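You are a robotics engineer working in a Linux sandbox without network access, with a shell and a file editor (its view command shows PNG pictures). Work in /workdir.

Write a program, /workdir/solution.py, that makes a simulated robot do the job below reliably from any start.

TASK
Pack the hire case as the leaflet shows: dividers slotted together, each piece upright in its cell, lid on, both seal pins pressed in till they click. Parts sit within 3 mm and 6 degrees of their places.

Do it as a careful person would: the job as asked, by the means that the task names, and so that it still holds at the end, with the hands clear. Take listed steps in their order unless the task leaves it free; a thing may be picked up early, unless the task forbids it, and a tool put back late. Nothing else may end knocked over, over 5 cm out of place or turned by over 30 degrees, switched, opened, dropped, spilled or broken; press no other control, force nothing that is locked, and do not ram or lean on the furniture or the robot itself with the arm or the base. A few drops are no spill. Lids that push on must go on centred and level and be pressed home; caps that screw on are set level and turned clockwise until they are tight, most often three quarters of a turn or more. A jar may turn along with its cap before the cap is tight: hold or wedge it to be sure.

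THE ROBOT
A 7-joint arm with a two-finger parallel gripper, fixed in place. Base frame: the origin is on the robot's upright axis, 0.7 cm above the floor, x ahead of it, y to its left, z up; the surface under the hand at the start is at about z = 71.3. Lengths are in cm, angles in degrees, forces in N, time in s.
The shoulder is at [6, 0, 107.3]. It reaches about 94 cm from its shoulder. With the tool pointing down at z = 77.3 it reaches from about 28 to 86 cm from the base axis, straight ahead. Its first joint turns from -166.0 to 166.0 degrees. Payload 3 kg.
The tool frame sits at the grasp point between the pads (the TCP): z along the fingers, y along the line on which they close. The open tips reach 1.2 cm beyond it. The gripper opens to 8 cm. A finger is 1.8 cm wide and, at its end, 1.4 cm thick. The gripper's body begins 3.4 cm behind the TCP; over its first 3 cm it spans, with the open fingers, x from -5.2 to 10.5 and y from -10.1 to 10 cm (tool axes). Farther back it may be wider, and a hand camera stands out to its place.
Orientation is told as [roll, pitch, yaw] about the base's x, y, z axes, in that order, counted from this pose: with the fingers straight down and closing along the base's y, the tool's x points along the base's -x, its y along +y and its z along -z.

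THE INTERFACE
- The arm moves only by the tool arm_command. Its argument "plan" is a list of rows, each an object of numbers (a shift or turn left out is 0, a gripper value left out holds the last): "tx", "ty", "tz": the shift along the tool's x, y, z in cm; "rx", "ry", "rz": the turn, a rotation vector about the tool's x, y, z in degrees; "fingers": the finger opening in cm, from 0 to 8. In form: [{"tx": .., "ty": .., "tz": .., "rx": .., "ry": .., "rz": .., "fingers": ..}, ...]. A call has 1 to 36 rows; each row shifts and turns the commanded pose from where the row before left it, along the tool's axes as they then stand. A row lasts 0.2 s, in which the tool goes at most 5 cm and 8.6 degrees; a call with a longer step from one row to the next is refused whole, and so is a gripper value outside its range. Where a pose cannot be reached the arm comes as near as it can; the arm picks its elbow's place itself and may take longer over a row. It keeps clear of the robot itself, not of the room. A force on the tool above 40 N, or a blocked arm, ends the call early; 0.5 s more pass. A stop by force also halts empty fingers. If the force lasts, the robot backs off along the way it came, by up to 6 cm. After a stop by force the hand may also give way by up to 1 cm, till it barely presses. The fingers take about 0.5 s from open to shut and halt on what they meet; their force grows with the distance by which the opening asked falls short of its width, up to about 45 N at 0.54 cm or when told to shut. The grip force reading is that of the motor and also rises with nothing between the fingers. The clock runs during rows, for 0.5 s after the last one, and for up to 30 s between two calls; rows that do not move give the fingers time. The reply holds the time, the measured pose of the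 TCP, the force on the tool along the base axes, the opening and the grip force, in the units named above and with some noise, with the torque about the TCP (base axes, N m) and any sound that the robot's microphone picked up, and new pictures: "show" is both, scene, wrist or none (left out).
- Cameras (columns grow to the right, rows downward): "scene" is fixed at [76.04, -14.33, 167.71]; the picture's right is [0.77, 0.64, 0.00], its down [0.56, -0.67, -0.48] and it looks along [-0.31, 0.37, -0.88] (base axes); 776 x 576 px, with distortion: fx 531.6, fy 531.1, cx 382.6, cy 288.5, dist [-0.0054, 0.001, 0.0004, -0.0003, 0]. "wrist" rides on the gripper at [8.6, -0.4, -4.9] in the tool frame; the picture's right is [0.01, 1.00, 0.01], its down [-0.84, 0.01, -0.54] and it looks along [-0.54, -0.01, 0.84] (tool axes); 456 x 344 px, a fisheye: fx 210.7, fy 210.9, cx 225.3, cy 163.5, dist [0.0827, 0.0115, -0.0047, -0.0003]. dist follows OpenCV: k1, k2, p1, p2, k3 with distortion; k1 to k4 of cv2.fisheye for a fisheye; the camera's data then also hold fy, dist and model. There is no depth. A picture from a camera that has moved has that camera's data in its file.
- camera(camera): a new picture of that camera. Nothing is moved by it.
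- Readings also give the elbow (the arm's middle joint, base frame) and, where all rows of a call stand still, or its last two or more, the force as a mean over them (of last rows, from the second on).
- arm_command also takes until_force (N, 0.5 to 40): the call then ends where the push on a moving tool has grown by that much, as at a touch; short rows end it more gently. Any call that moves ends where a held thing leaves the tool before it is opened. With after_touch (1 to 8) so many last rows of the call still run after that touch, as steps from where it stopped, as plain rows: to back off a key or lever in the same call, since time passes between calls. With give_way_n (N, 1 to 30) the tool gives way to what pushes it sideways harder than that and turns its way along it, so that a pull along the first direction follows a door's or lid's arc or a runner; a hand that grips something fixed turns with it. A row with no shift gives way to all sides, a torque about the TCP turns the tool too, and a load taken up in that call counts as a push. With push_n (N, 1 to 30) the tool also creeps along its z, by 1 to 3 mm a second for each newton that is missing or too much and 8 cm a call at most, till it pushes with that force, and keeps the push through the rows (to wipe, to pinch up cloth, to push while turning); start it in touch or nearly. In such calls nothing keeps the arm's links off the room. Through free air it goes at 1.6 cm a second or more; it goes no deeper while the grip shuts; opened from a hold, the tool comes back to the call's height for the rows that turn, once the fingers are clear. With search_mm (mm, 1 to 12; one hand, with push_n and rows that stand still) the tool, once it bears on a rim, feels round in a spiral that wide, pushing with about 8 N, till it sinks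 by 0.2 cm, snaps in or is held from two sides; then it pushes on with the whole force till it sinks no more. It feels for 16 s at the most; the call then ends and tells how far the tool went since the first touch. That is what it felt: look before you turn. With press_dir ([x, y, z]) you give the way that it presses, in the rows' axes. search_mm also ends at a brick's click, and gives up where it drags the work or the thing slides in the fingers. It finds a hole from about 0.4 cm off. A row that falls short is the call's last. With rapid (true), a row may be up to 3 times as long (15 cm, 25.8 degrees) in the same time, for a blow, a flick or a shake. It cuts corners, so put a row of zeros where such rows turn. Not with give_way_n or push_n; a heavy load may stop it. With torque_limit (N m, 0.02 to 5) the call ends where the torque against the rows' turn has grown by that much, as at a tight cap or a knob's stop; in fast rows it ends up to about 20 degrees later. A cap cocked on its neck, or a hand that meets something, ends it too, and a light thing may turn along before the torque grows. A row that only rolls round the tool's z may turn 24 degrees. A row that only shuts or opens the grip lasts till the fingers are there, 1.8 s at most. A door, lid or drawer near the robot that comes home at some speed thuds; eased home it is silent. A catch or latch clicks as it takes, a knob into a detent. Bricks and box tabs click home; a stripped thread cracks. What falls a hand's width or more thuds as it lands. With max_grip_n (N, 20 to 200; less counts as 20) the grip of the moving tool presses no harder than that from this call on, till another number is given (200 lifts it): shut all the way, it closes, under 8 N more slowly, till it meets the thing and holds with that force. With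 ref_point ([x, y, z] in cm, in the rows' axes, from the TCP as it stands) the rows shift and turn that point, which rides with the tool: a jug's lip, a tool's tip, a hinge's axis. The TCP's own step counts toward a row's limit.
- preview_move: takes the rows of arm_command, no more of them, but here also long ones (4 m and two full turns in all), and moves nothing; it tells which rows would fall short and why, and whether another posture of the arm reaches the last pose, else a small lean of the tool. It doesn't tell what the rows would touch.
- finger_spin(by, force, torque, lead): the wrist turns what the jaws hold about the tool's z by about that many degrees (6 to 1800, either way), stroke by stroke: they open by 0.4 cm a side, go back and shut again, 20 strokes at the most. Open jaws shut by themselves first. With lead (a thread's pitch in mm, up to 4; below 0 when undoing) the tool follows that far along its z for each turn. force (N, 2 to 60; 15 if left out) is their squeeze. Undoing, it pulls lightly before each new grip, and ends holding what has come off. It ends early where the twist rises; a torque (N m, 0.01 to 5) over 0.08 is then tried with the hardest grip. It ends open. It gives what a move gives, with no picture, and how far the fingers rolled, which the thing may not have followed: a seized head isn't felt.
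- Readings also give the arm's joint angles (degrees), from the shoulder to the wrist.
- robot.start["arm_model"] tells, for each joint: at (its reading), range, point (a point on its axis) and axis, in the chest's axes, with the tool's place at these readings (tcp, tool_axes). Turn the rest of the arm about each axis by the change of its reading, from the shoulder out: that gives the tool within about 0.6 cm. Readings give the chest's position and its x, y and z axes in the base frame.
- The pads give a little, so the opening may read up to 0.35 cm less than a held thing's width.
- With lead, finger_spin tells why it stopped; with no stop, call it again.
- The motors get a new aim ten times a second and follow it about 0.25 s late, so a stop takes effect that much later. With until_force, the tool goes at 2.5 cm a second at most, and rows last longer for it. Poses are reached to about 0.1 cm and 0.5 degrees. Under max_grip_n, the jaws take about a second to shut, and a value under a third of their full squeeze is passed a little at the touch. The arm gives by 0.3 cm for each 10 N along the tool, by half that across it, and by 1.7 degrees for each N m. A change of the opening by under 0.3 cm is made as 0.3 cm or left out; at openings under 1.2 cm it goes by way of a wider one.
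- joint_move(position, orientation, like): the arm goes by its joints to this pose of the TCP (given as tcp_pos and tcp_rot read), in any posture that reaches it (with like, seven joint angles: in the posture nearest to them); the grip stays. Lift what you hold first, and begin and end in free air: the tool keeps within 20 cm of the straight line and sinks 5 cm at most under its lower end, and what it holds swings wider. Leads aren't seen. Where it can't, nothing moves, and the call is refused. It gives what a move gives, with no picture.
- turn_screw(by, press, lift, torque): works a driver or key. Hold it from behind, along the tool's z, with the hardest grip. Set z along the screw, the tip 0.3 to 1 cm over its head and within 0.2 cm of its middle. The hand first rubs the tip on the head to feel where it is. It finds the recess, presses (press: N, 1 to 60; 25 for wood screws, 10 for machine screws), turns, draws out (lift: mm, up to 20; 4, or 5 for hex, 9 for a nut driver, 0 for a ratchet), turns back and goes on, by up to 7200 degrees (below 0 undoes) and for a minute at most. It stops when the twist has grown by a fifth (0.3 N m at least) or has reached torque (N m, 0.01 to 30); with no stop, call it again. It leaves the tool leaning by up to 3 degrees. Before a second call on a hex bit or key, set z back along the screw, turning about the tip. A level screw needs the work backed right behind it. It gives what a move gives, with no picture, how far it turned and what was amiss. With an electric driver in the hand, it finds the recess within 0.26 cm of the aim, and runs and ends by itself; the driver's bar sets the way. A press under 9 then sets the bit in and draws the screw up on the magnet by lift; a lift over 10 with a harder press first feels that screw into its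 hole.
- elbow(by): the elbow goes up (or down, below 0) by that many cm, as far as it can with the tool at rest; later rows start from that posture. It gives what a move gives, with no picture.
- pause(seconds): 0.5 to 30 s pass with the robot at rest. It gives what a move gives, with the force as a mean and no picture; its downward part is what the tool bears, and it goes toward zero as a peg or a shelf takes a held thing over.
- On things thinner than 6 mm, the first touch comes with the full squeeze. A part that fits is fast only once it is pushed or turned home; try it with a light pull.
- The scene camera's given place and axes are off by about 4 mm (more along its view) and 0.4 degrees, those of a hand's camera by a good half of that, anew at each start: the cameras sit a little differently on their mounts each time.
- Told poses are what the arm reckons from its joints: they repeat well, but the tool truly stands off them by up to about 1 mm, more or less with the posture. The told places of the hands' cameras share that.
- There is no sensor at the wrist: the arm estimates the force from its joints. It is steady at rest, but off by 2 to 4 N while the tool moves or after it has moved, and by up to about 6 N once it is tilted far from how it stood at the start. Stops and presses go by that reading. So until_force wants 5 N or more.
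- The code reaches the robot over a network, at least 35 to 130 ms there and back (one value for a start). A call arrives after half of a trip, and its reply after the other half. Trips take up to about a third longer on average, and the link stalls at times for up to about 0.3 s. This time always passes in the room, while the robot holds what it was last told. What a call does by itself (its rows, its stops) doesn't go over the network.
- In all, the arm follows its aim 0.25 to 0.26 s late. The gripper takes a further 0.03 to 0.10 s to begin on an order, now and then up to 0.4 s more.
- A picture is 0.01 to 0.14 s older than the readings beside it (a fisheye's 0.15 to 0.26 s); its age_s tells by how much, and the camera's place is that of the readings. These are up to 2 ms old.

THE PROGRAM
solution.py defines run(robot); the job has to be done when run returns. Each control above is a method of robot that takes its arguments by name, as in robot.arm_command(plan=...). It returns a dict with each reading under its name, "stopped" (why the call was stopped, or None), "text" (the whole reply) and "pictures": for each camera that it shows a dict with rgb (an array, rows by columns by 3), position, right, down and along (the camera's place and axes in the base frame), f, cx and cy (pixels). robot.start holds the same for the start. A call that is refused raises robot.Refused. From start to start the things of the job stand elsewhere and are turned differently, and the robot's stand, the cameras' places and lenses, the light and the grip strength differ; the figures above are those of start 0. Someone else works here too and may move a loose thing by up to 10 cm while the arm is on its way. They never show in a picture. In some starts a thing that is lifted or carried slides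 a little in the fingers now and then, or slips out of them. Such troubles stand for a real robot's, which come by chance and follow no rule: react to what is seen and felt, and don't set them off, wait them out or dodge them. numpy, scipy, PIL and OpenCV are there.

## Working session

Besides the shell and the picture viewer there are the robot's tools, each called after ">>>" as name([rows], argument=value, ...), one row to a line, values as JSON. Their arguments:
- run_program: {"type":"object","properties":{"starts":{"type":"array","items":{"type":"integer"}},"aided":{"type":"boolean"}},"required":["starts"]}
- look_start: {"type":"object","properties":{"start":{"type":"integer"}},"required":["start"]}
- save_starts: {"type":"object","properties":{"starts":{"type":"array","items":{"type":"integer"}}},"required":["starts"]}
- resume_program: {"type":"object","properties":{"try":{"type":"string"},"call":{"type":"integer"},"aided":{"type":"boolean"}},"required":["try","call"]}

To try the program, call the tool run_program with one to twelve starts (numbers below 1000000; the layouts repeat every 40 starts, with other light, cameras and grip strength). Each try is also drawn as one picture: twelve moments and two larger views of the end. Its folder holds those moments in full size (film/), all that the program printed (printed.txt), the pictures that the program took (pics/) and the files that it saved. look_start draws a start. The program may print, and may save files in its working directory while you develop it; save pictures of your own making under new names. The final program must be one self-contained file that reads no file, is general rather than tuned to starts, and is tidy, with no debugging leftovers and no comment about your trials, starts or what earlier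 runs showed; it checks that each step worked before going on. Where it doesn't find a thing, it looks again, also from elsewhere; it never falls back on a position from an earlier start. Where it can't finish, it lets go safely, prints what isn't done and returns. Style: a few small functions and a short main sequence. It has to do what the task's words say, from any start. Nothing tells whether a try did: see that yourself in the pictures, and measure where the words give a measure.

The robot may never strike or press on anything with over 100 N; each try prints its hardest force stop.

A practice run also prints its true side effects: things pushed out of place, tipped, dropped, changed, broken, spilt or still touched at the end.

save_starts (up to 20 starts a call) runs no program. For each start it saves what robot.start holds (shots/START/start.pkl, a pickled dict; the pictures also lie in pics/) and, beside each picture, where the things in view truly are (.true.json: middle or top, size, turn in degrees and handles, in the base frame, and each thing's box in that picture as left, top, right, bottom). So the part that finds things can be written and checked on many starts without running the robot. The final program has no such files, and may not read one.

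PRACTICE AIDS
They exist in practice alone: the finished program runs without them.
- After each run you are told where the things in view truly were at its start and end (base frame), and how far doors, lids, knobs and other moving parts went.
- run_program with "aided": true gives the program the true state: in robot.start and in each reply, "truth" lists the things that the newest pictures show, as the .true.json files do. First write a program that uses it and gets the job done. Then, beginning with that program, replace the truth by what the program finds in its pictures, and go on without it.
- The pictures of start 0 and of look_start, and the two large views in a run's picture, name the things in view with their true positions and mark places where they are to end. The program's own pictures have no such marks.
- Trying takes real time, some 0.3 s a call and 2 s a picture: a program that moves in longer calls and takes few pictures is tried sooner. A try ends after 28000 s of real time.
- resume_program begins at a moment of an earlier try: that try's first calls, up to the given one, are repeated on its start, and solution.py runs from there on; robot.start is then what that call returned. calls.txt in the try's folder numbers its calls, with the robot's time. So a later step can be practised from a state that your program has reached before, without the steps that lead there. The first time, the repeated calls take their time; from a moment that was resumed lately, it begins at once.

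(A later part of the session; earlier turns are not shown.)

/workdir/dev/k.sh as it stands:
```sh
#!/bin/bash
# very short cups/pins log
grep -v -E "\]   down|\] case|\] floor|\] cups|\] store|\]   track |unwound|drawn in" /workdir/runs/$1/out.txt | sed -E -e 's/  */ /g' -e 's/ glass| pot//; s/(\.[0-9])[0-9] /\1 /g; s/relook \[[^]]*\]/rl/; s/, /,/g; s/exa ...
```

```bash
cd /workdir && cat src/a_base.py src/e_bench.py src/h_cups.py src/z_main.py
```

```text
"""Packs the hire case: dividers, twelve pieces, the lid and both seal pins.

Lengths are in cm and angles in degrees. The parts' sizes are nominal ones; they are
multiplied by a scale that is measured on the case.
"""
from contextlib import suppress
from dataclasses import dataclass, field, replace
from itertools import chain, islice, product

import cv2
import numpy as np
from scipy import ndimage
from scipy.optimize import least_squares
from scipy.spatial.transform import Rotation

X, Y, Z = np.eye(3)

# The robot.
DOWN = np.diag([-1.0, 1.0, -1.0])
SHOULDER = np.array([6.0, 0.0, 107.3])
WRIST_BEHIND, WRIST_ASIDE, WRIST_REACH = 20.7, 8.8, (21.5, 71.5)
YAW_RANGE = (-95.0, 185.0)      # in which the hand turns easily, against the arm's heading
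TIP, FINGER_WIDTH, FINGER_THICKNESS = 1.2, 1.8, 1.4
ROUGH_WORK_HEIGHT = 72.0

# The parts. The case's frame lies on the mat under its middle, with x along the case.
MAT_SIZE, MAT_THICKNESS = np.array([84.8, 33.6]), 0.6
CELL, WALL, FLOOR = 6.0, 0.3, 0.4
RIM = np.array([12.15, 9.15, 4.4])
LEDGE = np.array([12.75, 9.75, 3.2])
LUG = np.array([15.8, 1.5, 3.2])
HOLE_X, HOLE_RADIUS = 14.65, 0.4


class Trouble(Exception):
    """A step didn't work out."""


class NoRoom(Trouble):
    """The hand can't get to a thing as it is."""


# ---------------------------------------------------------------- geometry

def unit(v):
    return v / np.maximum(np.linalg.norm(v, axis=-1, keepdims=True), 1e-9)


def norm(v):
    return np.linalg.norm(v, axis=-1)


def flat(v):
    return v * [1.0, 1.0, 0.0]


def turn(vector):
    """The matrix of a rotation vector."""
    return cv2.Rodrigues(np.radians(np.asarray(vector, float)))[0]


def turn_vector(matrix):
    return Rotation.from_matrix(matrix).as_rotvec(degrees=True)


def swing(a, b):
    """The shortest rotation vector that takes direction a to direction b."""
    axis = np.cross(a, b)
    return unit(axis) * np.degrees(np.arctan2(norm(axis), a @ b))


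def heading(v):
    return np.degrees(np.arctan2(v[1], v[0]))


def towards(yaw):
    return turn(yaw * Z)[:, 0]


def wrap(angle, period=360.0):
    return (angle + period / 2) % period - period / 2


@dataclass
class Pose:
    """A place and axes; pose @ pose composes, pose(points) maps points out of the frame."""
    p: np.ndarray
    R: np.ndarray = field(default_factory=lambda: np.eye(3))

    def __call__(self, points):
        return self.p + np.asarray(points) @ self.R.T

    def __matmul__(self, other):
        return Pose(self(other.p), self.R @ other.R)

    def local(self, points):
        return (points - self.p) @ self.R

    def inverse(self):
        return Pose(-self.p @ self.R, self.R.T)

    def shifted(self, by):
        return Pose(self.p + by, self.R)

    def nudged(self, step):
        """Shifted by step[:3] and turned by step[3:6], in its own axes."""
        return self @ Pose(np.asarray(step[:3], float), turn(step[3:6]))

    def step_to(self, other):
        """The step by which this pose is nudged to the other."""
        return np.r_[self.local(other.p), turn_vector(self.R.T @ other.R)]

    @property
    def yaw(self):
        return heading(self.R[:, 0])


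def grid(xs, ys, z=0.0):
    """Points on a level plane, as rows (y) by columns (x) by 3."""
    x, y = np.meshgrid(xs, ys)
    return np.stack([x, y, np.full(x.shape, z)], -1)


# ---------------------------------------------------------------- pictures

def sample(image, pixels):
    """The image's values at pixels of any shape, interpolated."""
    spots = pixels.reshape(-1, 2).astype(np.float32)
    padded = np.pad(spots, ((0, -len(spots) % 512 or 512), (0, 0))).reshape(-1, 512, 2)
    values = cv2.remap(image, padded, None, cv2.INTER_LINEAR, borderMode=cv2.BORDER_REPLICATE)
    values = values.reshape((-1,) + image.shape[2:])[:len(spots)]
    return values.reshape(pixels.shape[:-1] + image.shape[2:])


class View:
    """A picture with its camera. Colours are logarithms, so that light only adds to them."""

    def __init__(self, picture, mount=None, tool=None, opening=None):
        self.data, self.tool = picture, tool
        self.mount = np.zeros(6) if mount is None else mount
        axes = np.array([picture["right"], picture["down"], picture["along"]]).T
        self.told = Pose(np.array(picture["position"]), Rotation.from_matrix(axes).as_matrix())
        self.colour = cv2.GaussianBlur(np.log(picture["rgb"].astype(np.float32) + 12), (0, 0), 0.6)
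        self.clear = self._clear_pixels(opening)
        self.usual = np.median(self.colour[self.clear > 0], 0)

    @property
    def camera(self):
        return self.told.nudged(self.mount)

    def project(self, points):
        x, y, z = np.moveaxis(self.camera.local(points), -1, 0)
        data, k = self.data, self.data["dist"]
        r = np.hypot(x, y) + 1e-9
        if data["model"] == "fisheye":
            t = np.minimum(np.arctan2(r, z), 1.5)
            gain = t * np.polyval([k[3], k[2], k[1], k[0], 1], t * t) / r
        else:
            t = np.minimum(r / np.maximum(z, 1e-3), 1.5)
            gain = t * np.polyval([k[4], k[1], k[0], 1], t * t) / r
        return np.stack([data["f"] * gain * x + data["cx"], data["fy"] * gain * y + data["cy"]], -1)

    def shows(self, pixels):
        return sample(self.clear, pixels) > 0.99

    def blot(self, mask, points):
        """Zeroes the mask where the convex hull of the points appears."""
        hull = cv2.convexHull(np.round(self.project(points)).astype(np.int32))
        cv2.fillConvexPoly(mask, hull, 0)

    def _clear_pixels(self, opening):
        """1 where the picture shows the room: not its border, its black corners or the hand."""
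        dark = cv2.blur(self.data["rgb"].max(2), (5, 5)) < 12
        patches = ndimage.label(dark)[0]
        corners = patches[[0, 0, -1, -1], [0, -1, 0, -1]]
        mask = np.float32(~(dark & np.isin(patches, corners)))
        if self.tool is not None:
            for solid in hand_solids(opening):
                self.blot(mask, self.tool(solid))
        return cv2.erode(mask, np.ones((9, 9)), borderValue=0)


def box_corners(xs, ys, zs):
    return np.array(list(product(xs, ys, zs)), float)


def hand_solids(opening):
    """Convex pieces of the fingers and of the palm, in the tool's frame."""
    solids = [box_corners((-2.4, 2.4), (y, y + 2), (-3.4, -7)) for y in range(-10, 10, 2)]
    for side in (-1, 1):
        inner = opening / 2 - 0.1
        tip = box_corners((-1, 1), side * (inner + np.array([0, 1.7])), (TIP, -0.9))
        root = box_corners((-1.2, 1.2), side * (inner + np.array([0, 2.9])), (-2.4, -3.8))
        solids += [tip, np.vstack([tip[1::2], root])]
    return solids


# ---------------------------------------------------------------- the arm

def hand(yaw, pitch=0.0):
    """The tool's axes with the camera facing yaw; pitch raises the camera's side."""
    return turn(yaw * Z) @ turn(pitch * Y) @ DOWN


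def outward(point):
    return heading(point - SHOULDER)


def polar(pose):
    """A tool pose as heading, radius, height, the hand's own yaw and its lean."""
    azimuth = outward(pose.p)
    axes = turn(-azimuth * Z) @ pose.R
    lean = swing(-Z, axes[:, 2])
    middle = np.mean(YAW_RANGE)
    yaw = wrap(heading(-(turn(-lean) @ axes)[:, 0]) - middle) + middle
    return np.array([azimuth, norm(flat(pose.p - SHOULDER)), pose.p[2], yaw, *lean[:2]])


def from_polar(values):
    azimuth, radius, height, yaw, *lean = values
    return Pose(flat(SHOULDER) + radius * towards(azimuth) + height * Z,
                turn(azimuth * Z) @ turn([*lean, 0]) @ hand(yaw))


def stretch(pose):
    """The distance from the shoulder to the wrist."""
    along = pose.R[:, 2]
    behind = pose.p - WRIST_BEHIND * along - SHOULDER
    return norm(behind - WRIST_ASIDE * unit(behind - (behind @ along) * along))


def strain(pose):
    """How awkward a pose is for the arm: 0 in the middle of its ranges, infinite beyond them."""
    yaw, length = polar(pose)[3], stretch(pose)
    if not WRIST_REACH[0] < length < WRIST_REACH[1]:
        return np.inf
    return max(YAW_RANGE[0] - yaw, yaw - YAW_RANGE[1], 0) / 10 + abs(yaw - np.mean(YAW_RANGE)) / 400


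def within_reach(pose):
    """The pose, moved towards or away from the robot as far as the arm's length asks."""
    out = towards(outward(pose.p))
    for _ in range(60):
        excess = stretch(pose) - np.clip(stretch(pose), *WRIST_REACH)
        if abs(excess) < 0.01:
            break
        pose = pose.shifted(-excess * out)
    return pose


def straight(start, end, step):
    """Poses along a straight line, one for each row."""
    spin = turn_vector(start.R.T @ end.R)
    count = int(max(norm(end.p - start.p) / step, norm(spin) / min(8.0, 8 * step))) + 1
    return [Pose(start.p + t * (end.p - start.p), start.R @ turn(t * spin))
            for t in np.arange(1, count + 1) / count]


def sweep(start, end):
    """Poses on an arc round the robot, on which the last joint stays in its range."""
    a, b = polar(start), polar(end)
    change = b - a
    way = norm([np.radians(change[0]) * max(a[1], b[1]), change[1], change[2]])
    spin = abs(change[0] + change[3]) + norm(change[4:])
    count = int(max(way / 4.4, spin / 7.8)) + 1
    knots = [within_reach(from_polar(a + change * i / count)) for i in range(1, count)]
    return [pose for p, q in zip([start] + knots, knots + [end]) for pose in straight(p, q, 4.9)]


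def rows_through(poses):
    names = ("tx", "ty", "tz", "rx", "ry", "rz")
    return [dict(zip(names, a.step_to(b).tolist())) for a, b in zip(poses, poses[1:])]


def squeeze(width):
    """The opening to ask for in order to hold a thing of this width."""
    return max(0.4 * width - 0.1, 0.03)


class Arm:
    """Moves the tool by absolute poses and keeps the latest readings."""

    def __init__(self, robot):
        self.robot = robot
        self.mount = np.zeros(6)        # correction of the hand camera's told pose
        self._read(robot.start)
        self.aim = self.pose
        self.eye = self.pose.local(np.array(robot.start["pictures"]["wrist"]["position"]))

    def _read(self, reply):
        self.reply, self.opening, self.force = reply, reply["width"], np.array(reply["ft_force"])
        turned = Rotation.from_euler("xyz", reply["tcp_rot"], degrees=True).as_matrix()
        self.pose = Pose(np.array(reply["tcp_pos"], float), turned @ DOWN)

    def _command(self, name, **arguments):
        try:
            self._read(getattr(self.robot, name)(**arguments))
        except self.robot.Refused as refusal:
            raise Trouble(str(refusal)) from refusal

    def view(self):
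        return View(self.reply["pictures"]["wrist"], self.mount, self.pose, self.opening)

    def follow(self, poses, fingers=None, show="none", until_force=None):
        """Runs through the poses. Returns False where a touch, as asked for, ended that early."""
        guard = {"until_force": until_force} if until_force else {}
        for first in range(0, len(poses), 36):
            start, part = self.aim, poses[first:first + 36]
            rows = rows_through([start] + part)
            if fingers is not None:
                rows[0]["fingers"] = float(np.clip(fingers, 0, 8))
            self._command("arm_command", plan=rows, show="none" if poses[first + 36:] else show, **guard)
            self.aim = part[-1]
            if "as much as was asked" in (self.reply["stopped"] or ""):
                way = unit(self.aim.p - start.p)
                nearest = min([start] + part, key=lambda pose: norm(pose.step_to(self.pose)))
                self.aim = nearest.shifted((self.pose.p - nearest.p) @ way * way)
                return False
            self._check_stop()
        return True

    def trim(self):
        """Draws the reckoned aim towards the measured pose; for an arm at rest in free air."""
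        error = self.aim.step_to(self.pose)
        self.aim = self.aim.nudged(error if norm(error[:3]) > 0.3 or norm(error[3:]) > 1 else 0.3 * error)

    def grip(self, *openings):
        """Moves the fingers through the openings, one for each row."""
        rows = [{"fingers": float(min(opening, 8))} for opening in openings + openings[-1:] * 2]
        self._command("arm_command", plan=rows)
        self._check_stop()

    def close_on(self, width):
        """Comes up to a thing of this width before squeezing it, so that the pads don't strike it."""
        near = width + 0.05
        squeezes = np.arange(near, max(squeeze(width) + 0.3, near - 1), -0.32)
        self.grip(*np.arange(near, self.opening - 0.3, 0.6)[::-1], near, *squeezes, squeeze(width))

    def _check_stop(self):
        if self.reply["stopped"] or "out of reach" in self.reply["text"]:
            self.aim = self.pose
            raise Trouble(self.reply["stopped"] or "a pose is out of reach")

    def feel(self, pose, force=7, step=0.5):
        """Goes slowly towards the pose. Returns whether it got there without meeting anything."""
        return self.follow(straight(self.aim, pose, step), until_force=force)

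    def shift(self, by, step=0.7):
        self.follow(straight(self.aim, self.aim.shifted(by), step))

    def sink(self, depth, force=6, step=0.2):
        """Goes down until it meets something, by the depth at most. Returns whether it did."""
        return not self.feel(self.aim.shifted(-depth * Z), force, step)

    def is_wound_up(self):
        return abs(self.reply["joint angles"][2]) > 80

    def unwind(self, pose):
        """Goes to the pose with the elbow over the arm's line again; the hand needs room for that."""
        angles = Rotation.from_matrix(pose.R @ DOWN).as_euler("xyz", degrees=True)
        self._command("joint_move", position=pose.p.tolist(), orientation=angles.tolist(),
                      like=[float(outward(pose.p)), 0, 0, 110, 0, 70, 0])
        self.aim = self.pose

    def route(self, pose, height):
        """Poses that lead up to the height, across and down to the pose."""
        if norm(flat(pose.p - self.aim.p)) < 1.5 and norm(turn_vector(self.aim.R.T @ pose.R)) < 5:
            return straight(self.aim, pose, 2.5)
        up = within_reach(self.aim.shifted(max(height - self.aim.p[2], 0) * Z))
        over = within_reach(pose.shifted(max(height - pose.p[2], 0) * Z))
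        return straight(self.aim, up, 2.5) + sweep(up, over) + straight(over, pose, 2.0)

    def can_follow(self, poses):
        knots = poses[::-(len(poses) // 36 + 1)][::-1]
        return "would fall short" not in self.robot.preview_move(plan=rows_through([self.aim] + knots))

    def vantages(self, target, distance, yaw, slant):
        """Poses whose camera looks down on the target, those nearest to the yaw and slant first."""
        for extra, aside, ahead in product((0, 8, -8, 16, -16, 24, 32, 40), (0, 30, -30), (28, 38, 18)):
            facing = outward(target) + yaw + aside
            ray = turn(facing * Z) @ turn(-(slant + extra) * Y) @ -Z
            axes = hand(facing, ahead - slant - extra)
            yield Pose(target - distance * ray - axes @ self.eye, axes)
< truncated lines 384-628 >
...he thing in the hand until it rests. Returns how far over its place that is."""
        if self.lower((place @ self.held.grip).shifted(gap * Z)):
            self.arm.sink(gap + 0.8, force, 0.15)
        print("  down", place.local(self.load().p), turn_vector(place.R.T @ self.load().R), self.arm.opening)  #D
        return self.load().p[2] - place.p[2]

    def release(self, slack=1.2):
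        width, self.held = max(self.held.width, self.arm.opening), None
        self.arm.grip(width + min(slack, 0.4), width + slack)
        self.arm.shift(3 * Z)

    def let_go(self):
        """Puts what is still in the hand down at its grasp's frame, and raises the hand."""
        if self.held and self.holding() and norm(self.arm.pose.p - self.held.pose.p) > 0.5:
            self.go(self.above(self.held.pose, 12))
            self.set_down(self.held.frame, 1.2)
        if self.held:
            self.release(self.held.slack)
        self.go(self.above(self.arm.aim, max(TRAVEL_HEIGHT, self.arm.aim.p[2] - self.mat.p[2])))

    def put_aside(self, then):
        """Sets the thing in the hand down on a free spot with room for one of the next grasps, whose frame tells its attitude."""
        def hindrance(pose):
            return min(strain(pose), 3) + 10 * (gaps(pose, held.opening, cloud, self.mat.p[2])[2] < 0.1)

        held, cloud = replace(self.held, slack=1.6), self.obstacles()
        places = [(spot @ then[0].frame, cost) for spot, cost in self.free_spots(cloud)]
        places = [(at, cost + hindrance(at @ held.grip)) for at, cost in places]
        place = self.choose([replace(grasp, frame=at, cost=grasp.cost + cost) for at, cost in places for grasp in then], 2).frame
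        self.tried.pop()
        turns = {by: Pose(place.p, turn(by * Z) @ place.R) for by in range(-180, 180, 15)}
        self.held = self.choose([replace(held, frame=at, cost=abs(by) / 30) for by, at in turns.items()], 0.1, -1)
        print("  aside", self.case.local(self.held.frame.p), polar(self.held.pose).round())  #D
        place = self.held.frame
        self.lift()
        self.let_go()
        return place

    def press(self, spot, proud, force):
        """Presses a thing that stands proud down to the spot with shut fingers. Returns what is left, and any sound."""
        arm = self.arm
        home = min((spot @ Pose(TIP * Z, hand(yaw)) for yaw in (0, 180)), key=strain)
        self.go(home.shifted((proud + 4) * Z), fingers=0)
        self.lower(home.shifted((proud + 0.6) * Z))
        arm.sink(proud + 2, force, 0.15)
        left, sound = arm.pose.p[2] - home.p[2], str(arm.reply.get("heard"))
        print("  pressed", home.local(arm.pose.p), sound)  #D
        arm.shift(4 * Z)
        return left, sound

    def track_case(self, views):
        """Updates the case's pose; where the views don't show it at its place, looks for it from higher up."""
        model = case_model(self.scale)
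        fit = refine(views, self.case, model, (0.3, 0.3, 0, 0, 0, 1), (5, 3, 2))
        if norm(fit.pose.p - self.case.p) > 0.12 or fit.support < 0.6: print("  track", self.case.local(fit.pose.p), round(fit.pose.yaw - self.case.yaw, 2), round(fit.support, 2))  #D
        if fit.support < 0.55:
            views = [self.look_at(self.case.p, 36), self.look_at(self.case.p, 28, 90)]
            fit = best_fit(views, [self.case, spot_case(views, self.case)], model, (1, 1, 0, 0, 0, 3), (8, 5, 3, 2))
            print("  track again", self.case.local(fit.pose.p), round(fit.pose.yaw - self.case.yaw, 2), round(fit.support, 2))  #D
        if fit.support < 0.4:
            raise Trouble("the case isn't to be seen")
        self.case = fit.pose


# ---------------------------------------------------------------- step 3: the pieces

CUP_PLACES = ([(VOTIVE, x, 0) for x in (-9, -3, 3, 9)] + [(SHOT, x, y) for y in (6, -6) for x in (-3, 3)]
              + [(POT, x, y) for y in (6, -6) for x in (-9, 9)])
TABLE_SPOTS = ((-30, -15), (-8, -17), (14, -17), (36, -17), (36, 6), (16, 8), (-8, 8))


def examine_cup(bench, hint):
    """The cup that close views make of a doubtful one, or None. A lying one is looked at from both ends as well."""
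    kind, scale, middle = hint.kind, bench.scale, bench.ground(hint.pose([0, 0, 3]))
    views = [bench.look_at(middle + 2 * Z, 21, yaw, 25) for yaw in (-60, 45, 150)]
    lain = islice(cup_hints(views, middle + grid(*[np.arange(-3, 3, 0.3)] * 2), kind, LYING, scale), 1)
    cups = [fit_standing(views, kind, Pose(middle), bench.mat, scale)] + [fit_lying(views, kind, c.pose, scale) for c in lain]
    if kind is SHOT:
        fit = refine(views, reverse(cups[0].pose, kind, scale), cup_model(kind, scale), (0.3, 0.3), (3, 2))
        cups.append(Cup(kind, fit.pose, fit.support - 0.03))
    print("  examined", kind.name, bench.case.local(middle)[:2], round(lean(hint.pose)), round(hint.support, 2), [(round(lean(c.pose)), round(wrap(heading(c.pose.R[:, 2]) - bench.case.yaw)), round(float(c.support), 2)) for c in cups])  #D
    cup = max(cups, key=lambda cup: cup.support)
    if on_its_side(cup.pose) and cup.support > 0.36:
        ends = [Pose(cup.pose([0, 0, 3]), turn((heading(cup.pose.R[:, 2]) + yaw) * Z)) for yaw in (0, 180)]
        cup = fit_lying(views + [bench.look_along(end, 21, 42) for end in ends], kind, cup.pose, scale)
        print("  ends", bench.case.local(cup.pose.p), round(lean(cup.pose)), round(wrap(heading(cup.pose.R[:, 2]) - bench.case.yaw)), round(float(cup.support), 2))  #D
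    return cup if cup.support > (0.42 if lean(cup.pose) > 45 else 0.32) else None


def survey_cups(bench):
    """Finds the loose cups: the plain ones first and, while some of a kind are missing, doubtful and lying ones."""
    scale = bench.scale
    views = [bench.look_at(bench.at(x, y).p, 27) for x, y in TABLE_SPOTS]
    spots = bench.case(grid(np.arange(-40, 54, 0.45), np.arange(-29, 26, 0.45), -0.2))
    standing, bench.cups = find_cups(views, spots, bench.mat, scale), []
    for kind in KINDS:
        missing = 4 - sum(packed is kind for packed, _, _ in bench.packed)
        hints = chain([cup for cup in standing if cup.kind is kind], islice(cup_hints(views, spots, kind, LYING, scale), 12))
        while missing and (cup := next(hints, None)):
            loose = outside(*bench.case.local(cup.pose([0, 0, 3]))[:2], scale * RIM) > 1
            if loose and all(apart(cup.pose, other.pose) > 3.8 for other in bench.cups):
                plain = cup.support > 0.4 and lean(cup.pose) < 45
                if plain or (cup := examine_cup(bench, cup)):
                    bench.cups.append(cup)
                    missing -= 1
    print("cups", [(c.kind.name[:2], *bench.case.local(c.pose.p)[:2].round(1).tolist(), round(lean(c.pose)), round(float(c.support), 2)) for c in bench.cups])  #D


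def survey_table(bench):
    survey_cups(bench)
    survey_pins(bench, 2)


def side_grip(x, z, yaw, pitch):
    """The tool's pose in the frame of a round thing on its side; at yaw 0 the pitch leans the hand towards +z."""
    return Pose(np.array([x, 0, z]), lying(X, 0).R.T @ hand(yaw, pitch))


def standing_grasps(cup, scale):
    """Grasps of the part that stands out of the case. A leaning hand reaches farther, most when it stays short."""
    lowest = scale * (RIM[2] - FLOOR) + 0.25
    for pitch, short in [(pitch, 0) for pitch in (0, 15, -15, 28, -28, 40)] + [(44, 0.4), (48, 0.8), (54, 1.3)]:
        height = lowest + TIP * np.cos(np.radians(pitch)) + FINGER_WIDTH / 2 * np.sin(np.radians(abs(pitch)))
        for yaw, slack in product(range(0, 360, 15), (2.6, 1.0)):
            grip = Pose((height - short / 2) * Z + short * towards(yaw), hand(yaw, pitch))
            yield Grasp(cup.pose, grip, 2 * scale * CUP_RADIUS, slack, abs(pitch) / 12 + 3 * short + DETOUR * (short > 1), cup)


def lying_grasps(cup, scale, in_the_open):
    """Grasps of a lying cup. A hand that leans far over its mouth can stand it up; any other can only move it."""
    righting = [(0, 52, 6), (180, -30, 6.5), (180, -20, 7.5)] * int(in_the_open)
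    moving = [(yaw, pitch, DETOUR + abs(pitch) / 20) for yaw, pitch in product((0, 180), (0, 20, -15, 40, 55))]
    for (yaw, pitch, cost), slack in product(righting + moving, (2.6, 1.0)):
        grip = side_grip(0.2, scale * cup.kind.height - 1.8, yaw, pitch)
        yield Grasp(cup.pose, grip, 2 * scale * (CUP_RADIUS - 0.1), slack, cost, cup)


def laying_grasps(cup, scale):
    """Grasps of a cup that is upside down, by which it can be laid on its side."""
    for yaw, slack in product(range(0, 360, 15), (2.6, 1.0)):
        frame = cup.pose.nudged([0, 0, 0, 0, 0, yaw])
        yield Grasp(frame, side_grip(0.2, 2.0, 0, -30), 2 * scale * (CUP_RADIUS - 0.1), slack, DETOUR, cup)


def cup_grasps(bench, cup):
    """Which end of a lying cup is its foot is sure only where nothing hides that end."""
    if not on_its_side(cup.pose):
        return (standing_grasps if lean(cup.pose) < 90 else laying_grasps)(cup, bench.scale)
    cloud = bench.obstacles(but=cup)
    return lying_grasps(cup, bench.scale, norm(cloud - cup.pose([0, 0, -1.5]) - 2 * Z).min() > 2)


def choose_cup(bench, kind):
    """The handiest grasp of a cup of this kind or, where there is no room for any, of the nearest other cup."""
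    if not any(cup.kind is kind for cup in bench.cups):
        survey_table(bench)
    wanted = [cup for cup in bench.cups if cup.kind is kind]
    if not wanted:
        raise Trouble(f"no {kind.name} is to be seen")
    with suppress(NoRoom):
        return bench.choose([grasp for cup in wanted for grasp in cup_grasps(bench, cup)], 1.2)
    others = {cup: min(apart(cup.pose, one.pose) for one in wanted) for cup in bench.cups if cup not in wanted}
    return bench.choose([replace(grasp, cost=grasp.cost + distance / 2) for cup, distance in others.items() if distance < 16
                         for grasp in cup_grasps(bench, cup)], 1.2)


def pick_cup(bench, grasp):
    """Closes on a cup after a look whether it is still there."""
    kind = grasp.thing.kind
    view = bench.look_from(bench.above(grasp.pose, 13), fingers=grasp.opening)
    level = (0, 0.3, 0.3) if on_its_side(grasp.frame) else (0.3, 0.3)
    fit = refine([view], grasp.frame, cup_model(kind, bench.scale), level, (5, 3, 2))
    print(kind.name, bench.case.local(grasp.frame.p), round(lean(grasp.frame)), "grasp", polar(grasp.pose)[[1, 3, 4, 5]].round(), grasp.slack, "relook", (fit.pose.p - grasp.frame.p)[:2], round(fit.support, 2))  #D
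    if fit.support < 0.35 or norm(fit.pose.p - grasp.frame.p) > 0.6:
        raise Trouble(f"the {kind.name} has moved")
    bench.take(replace(grasp, frame=fit.pose))
    bench.cups.remove(grasp.thing)
    bench.draw_in(kind.height if on_its_side(grasp.frame) else CUP_RADIUS)


def take_cup(bench, kind):
    """Gets a cup of this kind into the hand, first standing it up or clearing the way where that is needed."""
    for _ in range(8):
        grasp = choose_cup(bench, kind)
        pick_cup(bench, grasp)
        upright, detour = lean(grasp.frame) < 45, grasp.cost >= DETOUR
        if grasp.thing.kind is kind and upright and not detour:
            return bench.lift()
        attitude = LYING[0] if detour and not upright else STANDING[0]
        place = bench.put_aside(list(islice(cup_grasps(bench, replace(grasp.thing, pose=attitude)), 0, 6, 2)))
        cup = examine_cup(bench, replace(grasp.thing, pose=place))
        bench.cups = bench.cups + [cup] if cup else []
    raise Trouble(f"no {kind.name} can be made to stand ready")


def diagonal(bench, grasp, foot):
    """The grasp, moved to a cup in a cell and turned so that the fingers come between its neighbours."""
    across = heading(grasp.grip.R[:, 1]) - bench.case.yaw
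    frames = [Pose(foot + 0.5 * Z, turn((yaw - across) * Z)) for yaw in (45, 135, 225, 315)]
    best = bench.choose([replace(grasp, frame=frame, slack=1.2) for frame in frames], 1.0, -0.4)
    return replace(best, frame=Pose(foot, best.frame.R))


def bring_cup(bench, kind, x, y):
    take_cup(bench, kind)
    put = diagonal(bench, bench.held, bench.at(x, y, FLOOR).p)
    bench.go(bench.above(put.pose, 13), lowest=13)
    if bench.set_down(put.frame) > 2:
        raise Trouble(f"the {kind.name} doesn't go into its cell")
    bench.release()


def cup_is_in(bench, kind, x, y):
    """Looks into a cell and centres the cup that stands there."""
    for tolerance in (0.17, 0.17, 0.2, 0.23, 0.28):
        view = bench.look_at(bench.at(x, y, kind.height).p, 14, polar(bench.arm.aim)[3], 0)
        bench.track_case([view])
        cell = bench.at(x, y, FLOOR)
        guesses = [cell] + [cell.shifted(0.45 * towards(yaw)) for yaw in range(0, 360, 60)]
        fit = best_fit([view], guesses, mouth_model(kind, bench.scale), (0.3, 0.3), (4, 3, 2))
        print("  seen", cell.local(fit.pose.p)[:2], round(fit.support, 2))  #D
        if fit.support < 0.58:
            return False
        bench.packed.add((kind, x, y))
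        if norm(fit.pose.p - cell.p) < tolerance:
            return True
        grasp = diagonal(bench, next(cup_grasps(bench, Cup(kind, fit.pose))), fit.pose.p)
        bench.go(grasp.pose.shifted(4 * Z), fingers=grasp.opening)
        bench.take(grasp)
        bench.set_down(Pose(cell.p, grasp.frame.R))
        bench.release()
    raise Trouble(f"the {kind.name} doesn't stay in the middle of its cell")


def pack_cups(bench):
    survey_cups(bench)
    for place in CUP_PLACES:
        persist(bench, bring_cup, cup_is_in, *place)


# ---------------------------------------------------------------- the job

def persist(bench, bring, is_in, *place, tries=10):
    """Brings a part to its place until it is seen to be there. After trouble, it looks at everything afresh."""
    trouble = None
    for _ in range(tries):
        try:
            if trouble:
                bench.let_go()
            else:
                bring(bench, *place)
            if is_in(bench, *place):
                return bench.tried.clear()
            trouble = None
        except Trouble as error:
            print("TROUBLE", error)  #D
            trouble = bench.last_trouble = error
        bench.cups = []
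    raise Trouble(bench.last_trouble)


def withdraw(bench):
    """Leaves the hand empty and clear of the work."""
    for _ in range(3):
        with suppress(Trouble):
            bench.let_go()
            return bench.go(bench.above(bench.arm.aim, 25))


def run(robot):
    bench = Bench(robot)
    steps = {"finding the parts": study_table, "dividers": pack_dividers, "pieces": pack_cups,
             "lid": close_case, "seal pins": seal_case}
    try:
        for name, step in list(steps.items()):
            step(bench)
            del steps[name]
        print("The case is packed and sealed.")
    except Trouble as trouble:
        print(f"Stopped because {trouble}. Not done: {', '.join(steps)}.")
    if bench.mat:
        bench.let_go(); bench.look_at(bench.case([0, 0, 4]), 30)  #D
        withdraw(bench)
```

```bash
cd /workdir && sed -n 1,250p src/e_bench.py
```

```text
# ---------------------------------------------------------------- keeping clear of things

TRAVEL_HEIGHT = 15.0
DETOUR = 20.0       # the cost of a grasp that only serves to move a thing to where it can be taken
STORE = np.array([-27.6, -9.9, 0.0])      # the middle of the dividers' clips, which are part of the mat
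HOLDERS = np.array([[-3.38, -12.1, 0.0], [3.38, -12.1, 0.0]])       # and so are two tubes for the pins
FENCE = np.array([(side * x, y, z) for side, x, y, z in product((1, -1), range(57, 79, 3), range(-36, 45, 3), range(1, 20, 3))
                  if x == 57 or z == 19])       # keeps the hand off the furniture past the table's ends


@dataclass
class Grasp:
    frame: Pose         # the thing's pose
    grip: Pose          # the tool's pose in that frame
    width: float
    slack: float        # by how much the fingers open wider
    cost: float = 0.0
    thing: object = None

    @property
    def pose(self):
        return self.frame @ self.grip

    @property
    def opening(self):
        return self.width + self.slack


def hand_boxes(opening):
    """The hand as boxes in the tool's frame, by their ranges in x, y and z; the fingers' come first."""
    inner = opening / 2
    finger = [(0.9, FINGER_THICKNESS, (-0.5, TIP)), (1.0, 1.8, (-1.2, -0.5)), (1.1, 2.3, (-2, -1.2)), (1.1, 2.7, (-3.7, -2))]
    boxes = [[(-half, half), sorted([side * inner, side * (inner + thick)]), zs]
             for half, thick, zs in finger for side in (-1, 1)]
    return np.array(boxes + [[(-2.2, 2.2), (-10.1, 10.1), (-5, -3.6)], [(-3.2, 3.2), (-10.1, 10.1), (-11, -5)],
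                             [(-5.3, 11.4), (-2.5, 2.5), (-11, -5.1)], [(-5.5, 5.5), (-5.5, 5.5), (-28, -11)]])


def wrist_gap(pose, cloud, ground):
    """How far the wrist and the forearm's end beside it stay off the points and the ground, wherever the elbow is."""
    along, centres = pose.R[:, 2], []
    for aside in (-18, 18):
        forearm = turn((outward(pose.p) + aside) * Z) @ turn((105 - 1.1 * stretch(pose)) * Y) @ X
        axle = unit(np.cross(forearm, along))
        wrist = pose.p - WRIST_BEHIND * along - WRIST_ASIDE * np.cross(along, axle)
        centres += [wrist, wrist + 11.5 * axle]
    return min(norm(cloud - centre).min(initial=centre[2] - ground) - 5.5 for centre in centres)


def gaps(pose, opening, cloud, ground):
    """How far each finger and the hand's body, which is given extra room, stay off the points and the ground."""
    boxes = hand_boxes(opening)
    points = pose.local(cloud[norm(cloud - pose([0, 0, -8])) < 23])
    out = np.abs(points[:, None] - boxes.mean(2)) - np.ptp(boxes, axis=2) / 2
    lowest = pose.p[2] + np.sum(np.min(boxes * pose.R[2, :, None], 2), 1)
    free = np.minimum(np.min(norm(out.clip(0)) + out.max(2).clip(None, 0), 0, initial=9.0), 4 * (lowest - ground))
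    return np.array([free[:8:2].min(), free[1:8:2].min(), min(free[8:].min() - 0.3, wrist_gap(pose, cloud, ground))])


def block_cloud(x, y, z, rows=1.25):
    """Points on the sides and the top of a block that stands round the origin."""
    xs, ys = (np.linspace(-half, half, int(half / 0.3) + 2) for half in (x, y))
    top = grid(xs, ys, z)
    border = np.vstack([top[0], top[-1], top[:, 0], top[:, -1]])
    return np.vstack([top[::2, ::2].reshape(-1, 3)] + [border - drop * Z for drop in np.arange(0, z, rows)])


def cup_cloud(cup, scale):
    height = cup.kind.height
    rings = [ring(CUP_RADIUS, z, 24) for z in np.linspace(0.5, height, 5)] + [ring(1.0, height, 6)]
    return cup.pose(scale * np.vstack(rings))


class Bench:
    """What is known of the things on the table, and the moves that keep clear of them."""

    def __init__(self, robot):
        self.arm = Arm(robot)
        self.scale = 1.0
        self.mat = self.case = self.leaflet = self.lid = None
        self.dividers, self.cups, self.pins = [], [], []        # the loose ones
        self.packed = set()                     # the kinds and cells of the cups in the case
        self.held = None                        # the grasp of what is in the hand
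        self.tried = []                         # the places and tool poses chosen since the last part was packed
        self.last_trouble = "a part isn't seen in its place"

    @property
    def store(self):
        return self.mat @ Pose(self.scale * STORE)

    def obstacles(self, but=None):
        scale = self.scale
        parts = [self.store(scale * (block_cloud(0.5, 5.8, CLIP_HEIGHT) + x * X)) for x in (CLIP_X, -CLIP_X)]
        parts += [self.mat(FENCE)] + [self.mat(scale * (block_cloud(*HOLDER) + foot)) for foot in HOLDERS]
        parts += [pin(solid) for pin in self.pins for solid in pin_solids(scale)]
        if self.case:
            parts += [self.case(scale * block_cloud(*size)) for size in (RIM, LEDGE, LUG)]
        if self.lid:
            parts += [self.lid(scale * block_cloud(*size)) for size in (LID, HANDLE, (*LUG[:2], TAB_THICKNESS))]
        if self.leaflet:
            width, height = LEAFLET_SIZE
            parts += [self.leaflet(grid(np.arange(-1.5, width + 2) - width / 2, np.arange(height), 0.3).reshape(-1, 3))]
        parts += [d.pose(scale * block_cloud(d.length / 2, WALL / 2, DIVIDER_HEIGHT, 0.32 if d.fallen else 1.25))
                  for d in self.dividers if d is not but]
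        cups = self.cups + [Cup(kind, self.at(x, y, FLOOR)) for kind, x, y in self.packed]
        return np.vstack(parts + [cup_cloud(cup, scale) for cup in cups if cup is not but])

    def ground(self, point, margin=0.0):
        return on_ground(point, self.mat, self.scale, margin)

    def at(self, x, y, z=0.0, yaw=0.0):
        """A pose that is given in the case's frame and in nominal lengths."""
        return self.case.nudged([*self.scale * np.array([x, y, z]), 0, 0, yaw])

    def route(self, pose, lowest=TRAVEL_HEIGHT):
        """The lowest way to the pose on which the hand stays clear."""
        cloud = self.obstacles()
        cloud = cloud[cloud[:, 2] > self.mat.p[2] + lowest - 7]
        for height in self.mat.p[2] + lowest + np.array([0, 5, 10, 16]):
            poses = self.arm.route(pose, height)
            if all(gaps(step, 8, cloud, 0).min() > 1 for step in poses if step.p[2] > height - 0.1):
                break
        return poses

    def go(self, pose, fingers=None, lowest=TRAVEL_HEIGHT):
        self.arm.follow(self.route(pose, lowest), fingers)

    def look_from(self, pose, fingers=None):
        self.arm.follow(self.route(pose) + [pose] * 2, fingers, show="wrist")
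        self.arm.trim()
        return self.arm.view()

    def look_at(self, target, distance, yaw=0, slant=4):
        """A view of the target, with the fingers out of the way; the yaw counts from the arm's heading."""
        cloud, fingers = self.obstacles(), None if self.held else 8
        if self.arm.is_wound_up() and not self.held:
            in_the_open = from_polar([outward(self.mat.p), 42, self.mat.p[2] + 35, 0, 0, 0])
            with suppress(Trouble):
                self.arm.follow(self.arm.route(in_the_open, self.mat.p[2] + 22))
            self.arm.unwind(in_the_open)
            print("  unwound", self.arm.reply["joint angles"])  #D
        for pose in self.arm.vantages(target, distance, yaw, slant):
            if strain(pose) < 1.2 and gaps(pose, 8, cloud, self.mat.p[2] + 7).min() > 2:
                return self.look_from(pose, fingers)
        return self.look_from(within_reach(Pose(target + 28 * Z, hand(outward(target)))), fingers)

    def look_along(self, frame, distance, slant=4, period=360):
        """A view of a frame's origin with the camera facing along its x or, with a period of 180, against it."""
        middle = np.mean(YAW_RANGE)
        return self.look_at(frame.p, distance, wrap(frame.yaw - outward(frame.p) - middle, period) + middle, slant)

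    def free_spots(self, cloud):
        """Level frames on the mat with room round them, turned every way, and how unhandy each is."""
        for spot in self.mat(self.scale * grid(np.arange(-28, 37, 4), np.arange(-11, 12, 3.6))).reshape(-1, 3):
            room = norm(flat(cloud - spot)).min()
            for yaw in range(0, 360 * (room > 4), 30):
                yield Pose(spot, turn(yaw * Z) @ self.mat.R), 10 / room + abs(norm(flat(spot - SHOULDER)) - 48) / 15

    def choose(self, grasps, room, least=0.05, but=None):
        """The cheapest grasp in reach with the least gap round the hand; less than room counts against it."""
        def effort(grasp):
            pose = grasp.pose
            earlier = [old for place, old in self.tried if norm(place - grasp.frame.p) < 1]
            repeats = sum(norm(pose.p - old.p) + 3 * np.abs(pose.R - old.R).max() < 1 for old in earlier)
            return grasp.cost + strain(pose) + 6 * len(earlier) + repeats

        cloud, rated = self.obstacles(but), []
        for cost, grasp in sorted(((effort(grasp), grasp) for grasp in grasps), key=lambda pair: pair[0]):
            if cost == np.inf or len(rated) >= 12 and cost > rated[11][0]:
                break
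            tips = grasp.pose([[0, side * (grasp.opening + FINGER_THICKNESS) / 2, TIP] for side in (1, -1)])
            free = gaps(grasp.pose, grasp.opening, cloud, max(self.ground(tip, 1.0)[2] for tip in tips))
            if free[:2].min() > least and free[2] > 0.05:
                cost += 3 * np.sum(np.maximum(1 - free / room, 0) ** 2)
                rated = sorted(rated + [(cost, grasp)], key=lambda pair: pair[0])
        for _, grasp in rated[:12]:
            if self.arm.can_follow(self.route(grasp.pose)):
                self.tried.append((grasp.frame.p, grasp.pose))
                return grasp
        raise NoRoom("the hand has no room")

    def above(self, pose, height=TRAVEL_HEIGHT):
        return within_reach(pose.shifted((self.mat.p[2] + height - pose.p[2]) * Z))

    def lower(self, pose):
        """Feels its way down to the pose, making up for the arm's lag on the last stretch."""
        arm = self.arm
        if not arm.feel(pose.shifted(2 * Z)):
            return False
        return arm.feel(pose.shifted(0.7 * flat(arm.aim.p - arm.pose.p)), step=0.3)

    def reach(self, pose):
        if not self.lower(pose) and self.arm.pose.p[2] > pose.p[2] + 0.35:
            raise Trouble("something is in the hand's way")

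    def skim(self, depth):
        """Goes deeper, but stays just clear of what the fingertips meet."""
        if depth > 0 and self.arm.sink(depth):
            self.arm.shift(0.17 * Z)

    def take(self, grasp):
        """Goes down on a thing from above and closes on it."""
        arm = self.arm
        self.reach(grasp.pose)
        self.held = grasp
        arm.close_on(grasp.width)
        if not self.holding() or arm.opening > 1.1 * grasp.width + 0.15:
            raise Trouble("the fingers missed")
        error = grasp.pose.inverse() @ arm.pose
        kept = Pose(error.p * [1, 0, 1], turn(turn_vector(error.R) * Y))    # the pads square up the rest
        self.held = replace(grasp, grip=grasp.grip @ kept)

    def draw_in(self, size):
        """Brings a thing that was taken at the mat's edge in over the mat, as far as there is room, and rights it."""
        frame, cloud = self.held.frame, self.obstacles()
        if not -1.8 < past_mat(frame.p, self.mat, self.scale) < 4.5:
            return
        axes = turn(swing(frame.R[:, 2], Z) * (lean(frame) < 45)) @ frame.R
        steps = [step for step in grid(*[np.arange(-6, 7)] * 2, MAT_THICKNESS).reshape(-1, 3)
                 if all(norm(flat(cloud - frame.p - share * step)).min() > size + 0.4 for share in (0.4, 0.7, 1))]
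        costs = [max(past_mat(frame.p + step, self.mat, self.scale) + 2.2, 0) + norm(step) / 5 for step in steps]
        with suppress(NoRoom):
            self.held = self.choose([replace(self.held, frame=Pose(frame.p + step, axes), cost=cost)
                                     for step, cost in zip(steps, costs)], 1.0)
            print("  drawn in", self.case.R.T @ (self.held.frame.p - frame.p))  #D
            self.arm.feel(self.arm.aim.shifted(0.9 * Z))
            self.arm.feel(self.held.pose.shifted(0.3 * Z))

    def lift(self):
        """Raises what was taken, but lets go of it where it is caught on something."""
        if not self.arm.feel(within_reach(self.arm.aim.shifted(3 * Z)), 8):
            self.release(self.held.slack)
            raise Trouble("a part is caught")

    def holding(self):
        return self.arm.opening > squeeze(self.held.width) + 0.1 and "left the tool" not in self.arm.reply["text"]

    def load(self):
        """The pose of the thing in the hand."""
        return self.arm.pose @ self.held.grip.inverse()

    def set_down(self, place, gap=0.4, force=6):
        """Lowers the thing in the hand until it rests. Returns how far over its place that is."""
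        if self.lower((place @ self.held.grip).shifted(gap * Z)):
            self.arm.sink(gap + 0.8, force, 0.15)
        print("  down", place.local(self.load().p), turn_vector(place.R.T @ self.load().R), self.arm.opening)  #D
        return self.load().p[2] - place.p[2]
```

```bash
cd /workdir && for s in 16 30 9; do echo "=== $s"; dev/k.sh 031_start$s | cut -c1-170 | tail -45; done
```

```text
=== 16
[282] pin [-25.9 -9.1 0.97] 5 90 0.45
[285] pin [ 12.4 -13.4 0.97] -59 90 0.9
[287] sauce [27.6 7.6 0. ] 0 grasp [71. 16. 0. -0.] 2.6 rl 0.86
[299] seen [-0. 0.07] 0.91
[303] lid [-29.3 2.4 -0.15] 3 0.9 0.75
[315] DROP lid
[318] lid on [-0.0 -0.0 -0.52] [-2.1 -0.5 -0.19] 0.23
[322] lid [-32.8 3.1 -0.17] 3 0.2 0.77
[341] lid on [ 0.0 -0.0 -0.09] [0.1 0.0 0.07] 0.78
[344] pin [ -9.6 -14.1 0.97] 42 90 0.92
[348] pin [-25.1 -8.9 0.97] 180 90 0.37
[355] grasp [0.5 0. 0.6 ] [19. 45. 75. 52. 9. -7.] 2.0 1.6 2.6 rl 1.0
[361] aside [ 24.2 -14.8 0.97] [ 6. 50. 75. 95. 12. 1.]
[364] DROP pin 0
[366] seen [ 0.0 -0.1 1.4 ] 0.02
[369] pin [ -9.6 -14.2 0.97] 42 90 0.94
[373] pin [-25.1 -8.9 0.97] 9 90 0.28
[375] pin [-23.4 -11.7 0.97] -178 90 0.39
[378] pin [-18.3 -8.4 1.51] -41 180 0.36
[382] pin [-24.2 -11.5 0.97] -16 90 0.37
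[385] pin [ 12.4 -13.3 0.97] -61 90 0.88
[387] grasp [ 0.6 -0.3 0.06] [ 49. 43. 75. 4. 1. -16.] 3.6 1.6 5.3 rl 0.95
[392] aside [ 28.1 -14.8 0.97] [ 3. 52. 75. 68. 15. -6.]
[403] pin [ 12.3 -13.3 0.97] -61 90 0.96
[405] grasp [0.5 0. 0.6 ] [19. 45. 75. 50. 9. -8.] 2.0 1.6 2.6 rl 1.0
[410] aside [ 32.0 -14.7 0.97] [ 0. 55. 75. -79. -12. -2.]
[420] pin [ 31.9 -14.8 0.97] 151 90 0.9
[422] grasp [0.6 0. 1.1] [ 1. 55. 75. 101. -49. -9.] 2.0 3.0 0 rl 0.95
[423] TROUBLE something is in the hand's way
[425] seen [-0.1 -0.0 1.71] 0.05
[428] pin [ 27.9 -15.4 0.97] 73 90 0.97
[430] pin [ 31.9 -14.9 0.97] 151 90 0.92
[432] grasp [ 0.5 0. -0.36] [ 2. 51. 74. 111. 0. -0.] 3.7 1.6 3.5 rl 1.0
[434] TROUBLE something is in the hand's way
[436] seen [-0.1 -0.0 0.91] 0.02
[439] pin [ 27.9 -15.4 0.97] 73 90 0.93
[441] pin [ 31.9 -14.8 0.97] 150 90 0.86
[443] grasp [0.5 0. 0.6] [ 0. 55. 74. 101. 0. -0.] 2.0 1.6 2.0 rl 0.98
[446] seen [ 0.0 -0.1 1.51] 0.09
[449] pin [ 31.9 -14.8 0.97] 150 90 0.91
[453] grasp [ 0.5 0. -0.36] [ 2. 51. 74. -69. 0. -0.] 3.7 1.6 3.5 rl 0.84
[455] TROUBLE stopped in row 6: the force on the tool passed its limit at 40 N (the readings are from after th
[457] seen [-0.0 -0.1 0.87] 0.05
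[457] Stopped because stopped in row 6: the force on the tool passed its limit at 40 N (the readings are from 
cpu 118 calls 461 pics 293
=== 30
[427] TROUBLE something is in the hand's way
[429] seen [0. 0. 0.] 0.0
[432] pin [ 25.3 -15.5 1. ] 92 90 1.0
[434] pin [27.3 -1.7 1.55] -41 180 0.29
[436] pin [23.1 -1.5 1. ] 130 90 0.27
[441] pin [-27.4 -11.7 1. ] 2 90 0.42
[445] pin [-19.6 -8.8 1.55] -41 180 0.38
[450] pin [27.7 -0.8 1. ] -57 90 0.31
[454] pin [22.9 0.0 1. ] -56 90 0.28
[457] pin [-32.5 -9.1 1. ] -179 90 0.31
[459] pin [-32.3 -11.9 1. ] -166 90 0.33
[461] pin [-39.7 -9.1 1. ] -1 90 0.32
[463] pin [-28.9 -9.1 1. ] -180 90 0.35
[467] pin [23.2 -0.6 1. ] -132 90 0.27
[471] pin [31.8 14.4 0.25] -72 114 0.22
[473] pin [26.8 0.5 1. ] 123 90 0.29
[476] pin [35.9 2.3 1. ] -76 90 0.27
[478] pin [37.5 -0.0 1.05] 21 77 0.36
[480] pin [36.1 2.5 1.55] -41 180 0.35
[482] pin [31.7 14.9 0.95] -41 180 0.26
[487] pin [26.0 -0.5 1. ] 27 90 0.36
[498] grasp [0.6 0. 1.1] [ 14. 52. 73. 29. -24. 44.] 2.1 3.0 0 rl 1.0
[502] seen [-0.0 0.0 0.76] 0.04
[507] pin [26.8 -1.9 1. ] 30 90 0.31
[509] pin [26.7 -2.7 1. ] -151 90 0.31
[511] pin [25.4 0.2 1. ] 35 90 0.28
[516] pin [-19.7 -9. 1.55] -41 180 0.37
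[518] pin [-20.5 -11.7 1. ] 177 90 0.34
[520] pin [-24.0 -8.7 1. ] 175 90 0.33
[523] pin [26.6 -2.1 1. ] -143 90 0.28
[525] pin [26.0 -0.5 1. ] 29 90 0.4
[527] pin [23.2 -0.4 1.55] -41 180 0.29
[530] pin [-31.2 -9.1 1. ] 180 90 0.33
[532] pin [-34.4 -9.1 1. ] -1 90 0.31
[534] pin [-40.2 -9.1 1. ] -3 90 0.33
[536] pin [-35.0 -9.1 1. ] -179 90 0.33
[542] pin [22.2 -0.5 1. ] -47 90 0.26
[544] pin [31.5 13.2 0.73] 73 115 0.3
[546] pin [26.8 0.5 1. ] 124 90 0.25
[549] pin [35.8 1.4 1. ] 70 90 0.24
[553] pin [35.7 2.1 1. ] 53 90 0.32
[555] pin [31.1 14.0 0.65] 53 111 0.37
[562] pin [37.7 -0.0 1.2 ] 38 74 0.3
[572] Stopped because something is in the hand's way. Not done: seal pins.
cpu 95 calls 576 pics 433
=== 9
[326] pin [ 17.8 -24.6 0.93] -49 180 0.39
[328] pin [ 18.0 -24.6 0.38] 55 90 0.32
[330] pin [ 18.1 -24.4 0.38] 31 90 0.36
[332] pin [ 11.9 -16.1 0.98] -80 90 0.94
[334] grasp [0.5 0. 0.6] [28. 54. 73. 31. 0. -0.] 2.0 1.6 2.0 rl 0.98
[339] aside [ 28.8 -15.1 0.98] [ 14. 63. 73. -26. 0. 0.]
[342] DROP pin 3
[344] seen [-0.0 -0.0 1.47] 0.16
[348] pin [ 18.1 -23.0 -0.01] -136 80 0.38
[350] pin [ 11.8 -16.0 0.98] -80 90 0.99
[352] pin [ 19.7 -23.9 0.61] 31 95 0.29
[354] pin [26.4 -7.4 0.98] -154 90 0.35
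[359] pin [26.4 -7.4 0.98] -154 90 0.37
[363] pin [27.2 -5.9 0.98] -45 90 0.34
[365] pin [26.4 -6.4 0.98] -43 90 0.37
[368] pin [23.4 -4.1 1.53] -49 180 0.35
[370] pin [26.9 -5.7 0.98] -44 90 0.39
[372] pin [24.9 -3.5 0.98] 131 90 0.37
[375] pin [ 37.2 -18.0 1.07] 24 102 0.41
[377] pin [ 32.9 -15.1 0.98] -180 90 0.78
[379] grasp [0.6 0. 0.6 ] [ 28. 54. 73. 31. 10. -17.] 2.0 1.6 3.0 rl 1.0
[384] aside [ 20.9 -15.1 0.98] [ 20. 59. 73. -2. -1. -20.]
[393] pin [ 17.4 -24.0 0.38] -70 90 0.39
[395] pin [20.2 -9.0 1.53] -49 180 0.9
[397] grasp [0.7 0. 0.01] [ 23. 65. 73. -38. 28. 35.] 2.0 1.6 2 rl 0.62
[398] TROUBLE something is in the hand's way
[400] seen [ 0.0 -0.2 1.6 ] 0.07
[403] pin [ 19.1 -23.2 0.71] -46 95 0.33
[405] pin [ 19.2 -23.0 0.38] -78 90 0.32
[407] pin [ 19.3 -23.9 0.93] -49 180 0.28
[409] pin [ 18.0 -23.4 0.38] -147 90 0.36
[413] pin [ 17.4 -24.0 0.38] -75 90 0.35
[415] pin [ 19.6 -22.8 0.42] -81 79 0.34
[417] pin [20.2 -9.0 1.53] -49 180 0.93
[424] pin [24.5 -5.8 0.98] 150 90 0.19
[426] pin [25.3 -7.9 1.53] -49 180 0.37
[429] pin [23.6 -4.0 1.53] -49 180 0.34
[431] pin [26.9 -5.5 0.98] 127 90 0.22
[433] pin [24.9 -3.3 0.98] 130 90 0.31
[436] pin [ 36.7 -17.8 0.82] 20 85 0.39
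[438] pin [ 32.8 -15.1 0.98] 180 90 0.75
[440] grasp [0.7 0. 0.01] [ 23. 65. 73. -68. 42. 17.] 2.0 1.6 2 rl 0.71
[443] seen [-0.0 -0.1 1.6 ] 0.09
[443] Stopped because something is in the hand's way. Not done: seal pins.
cpu 75 calls 447 pics 261
```

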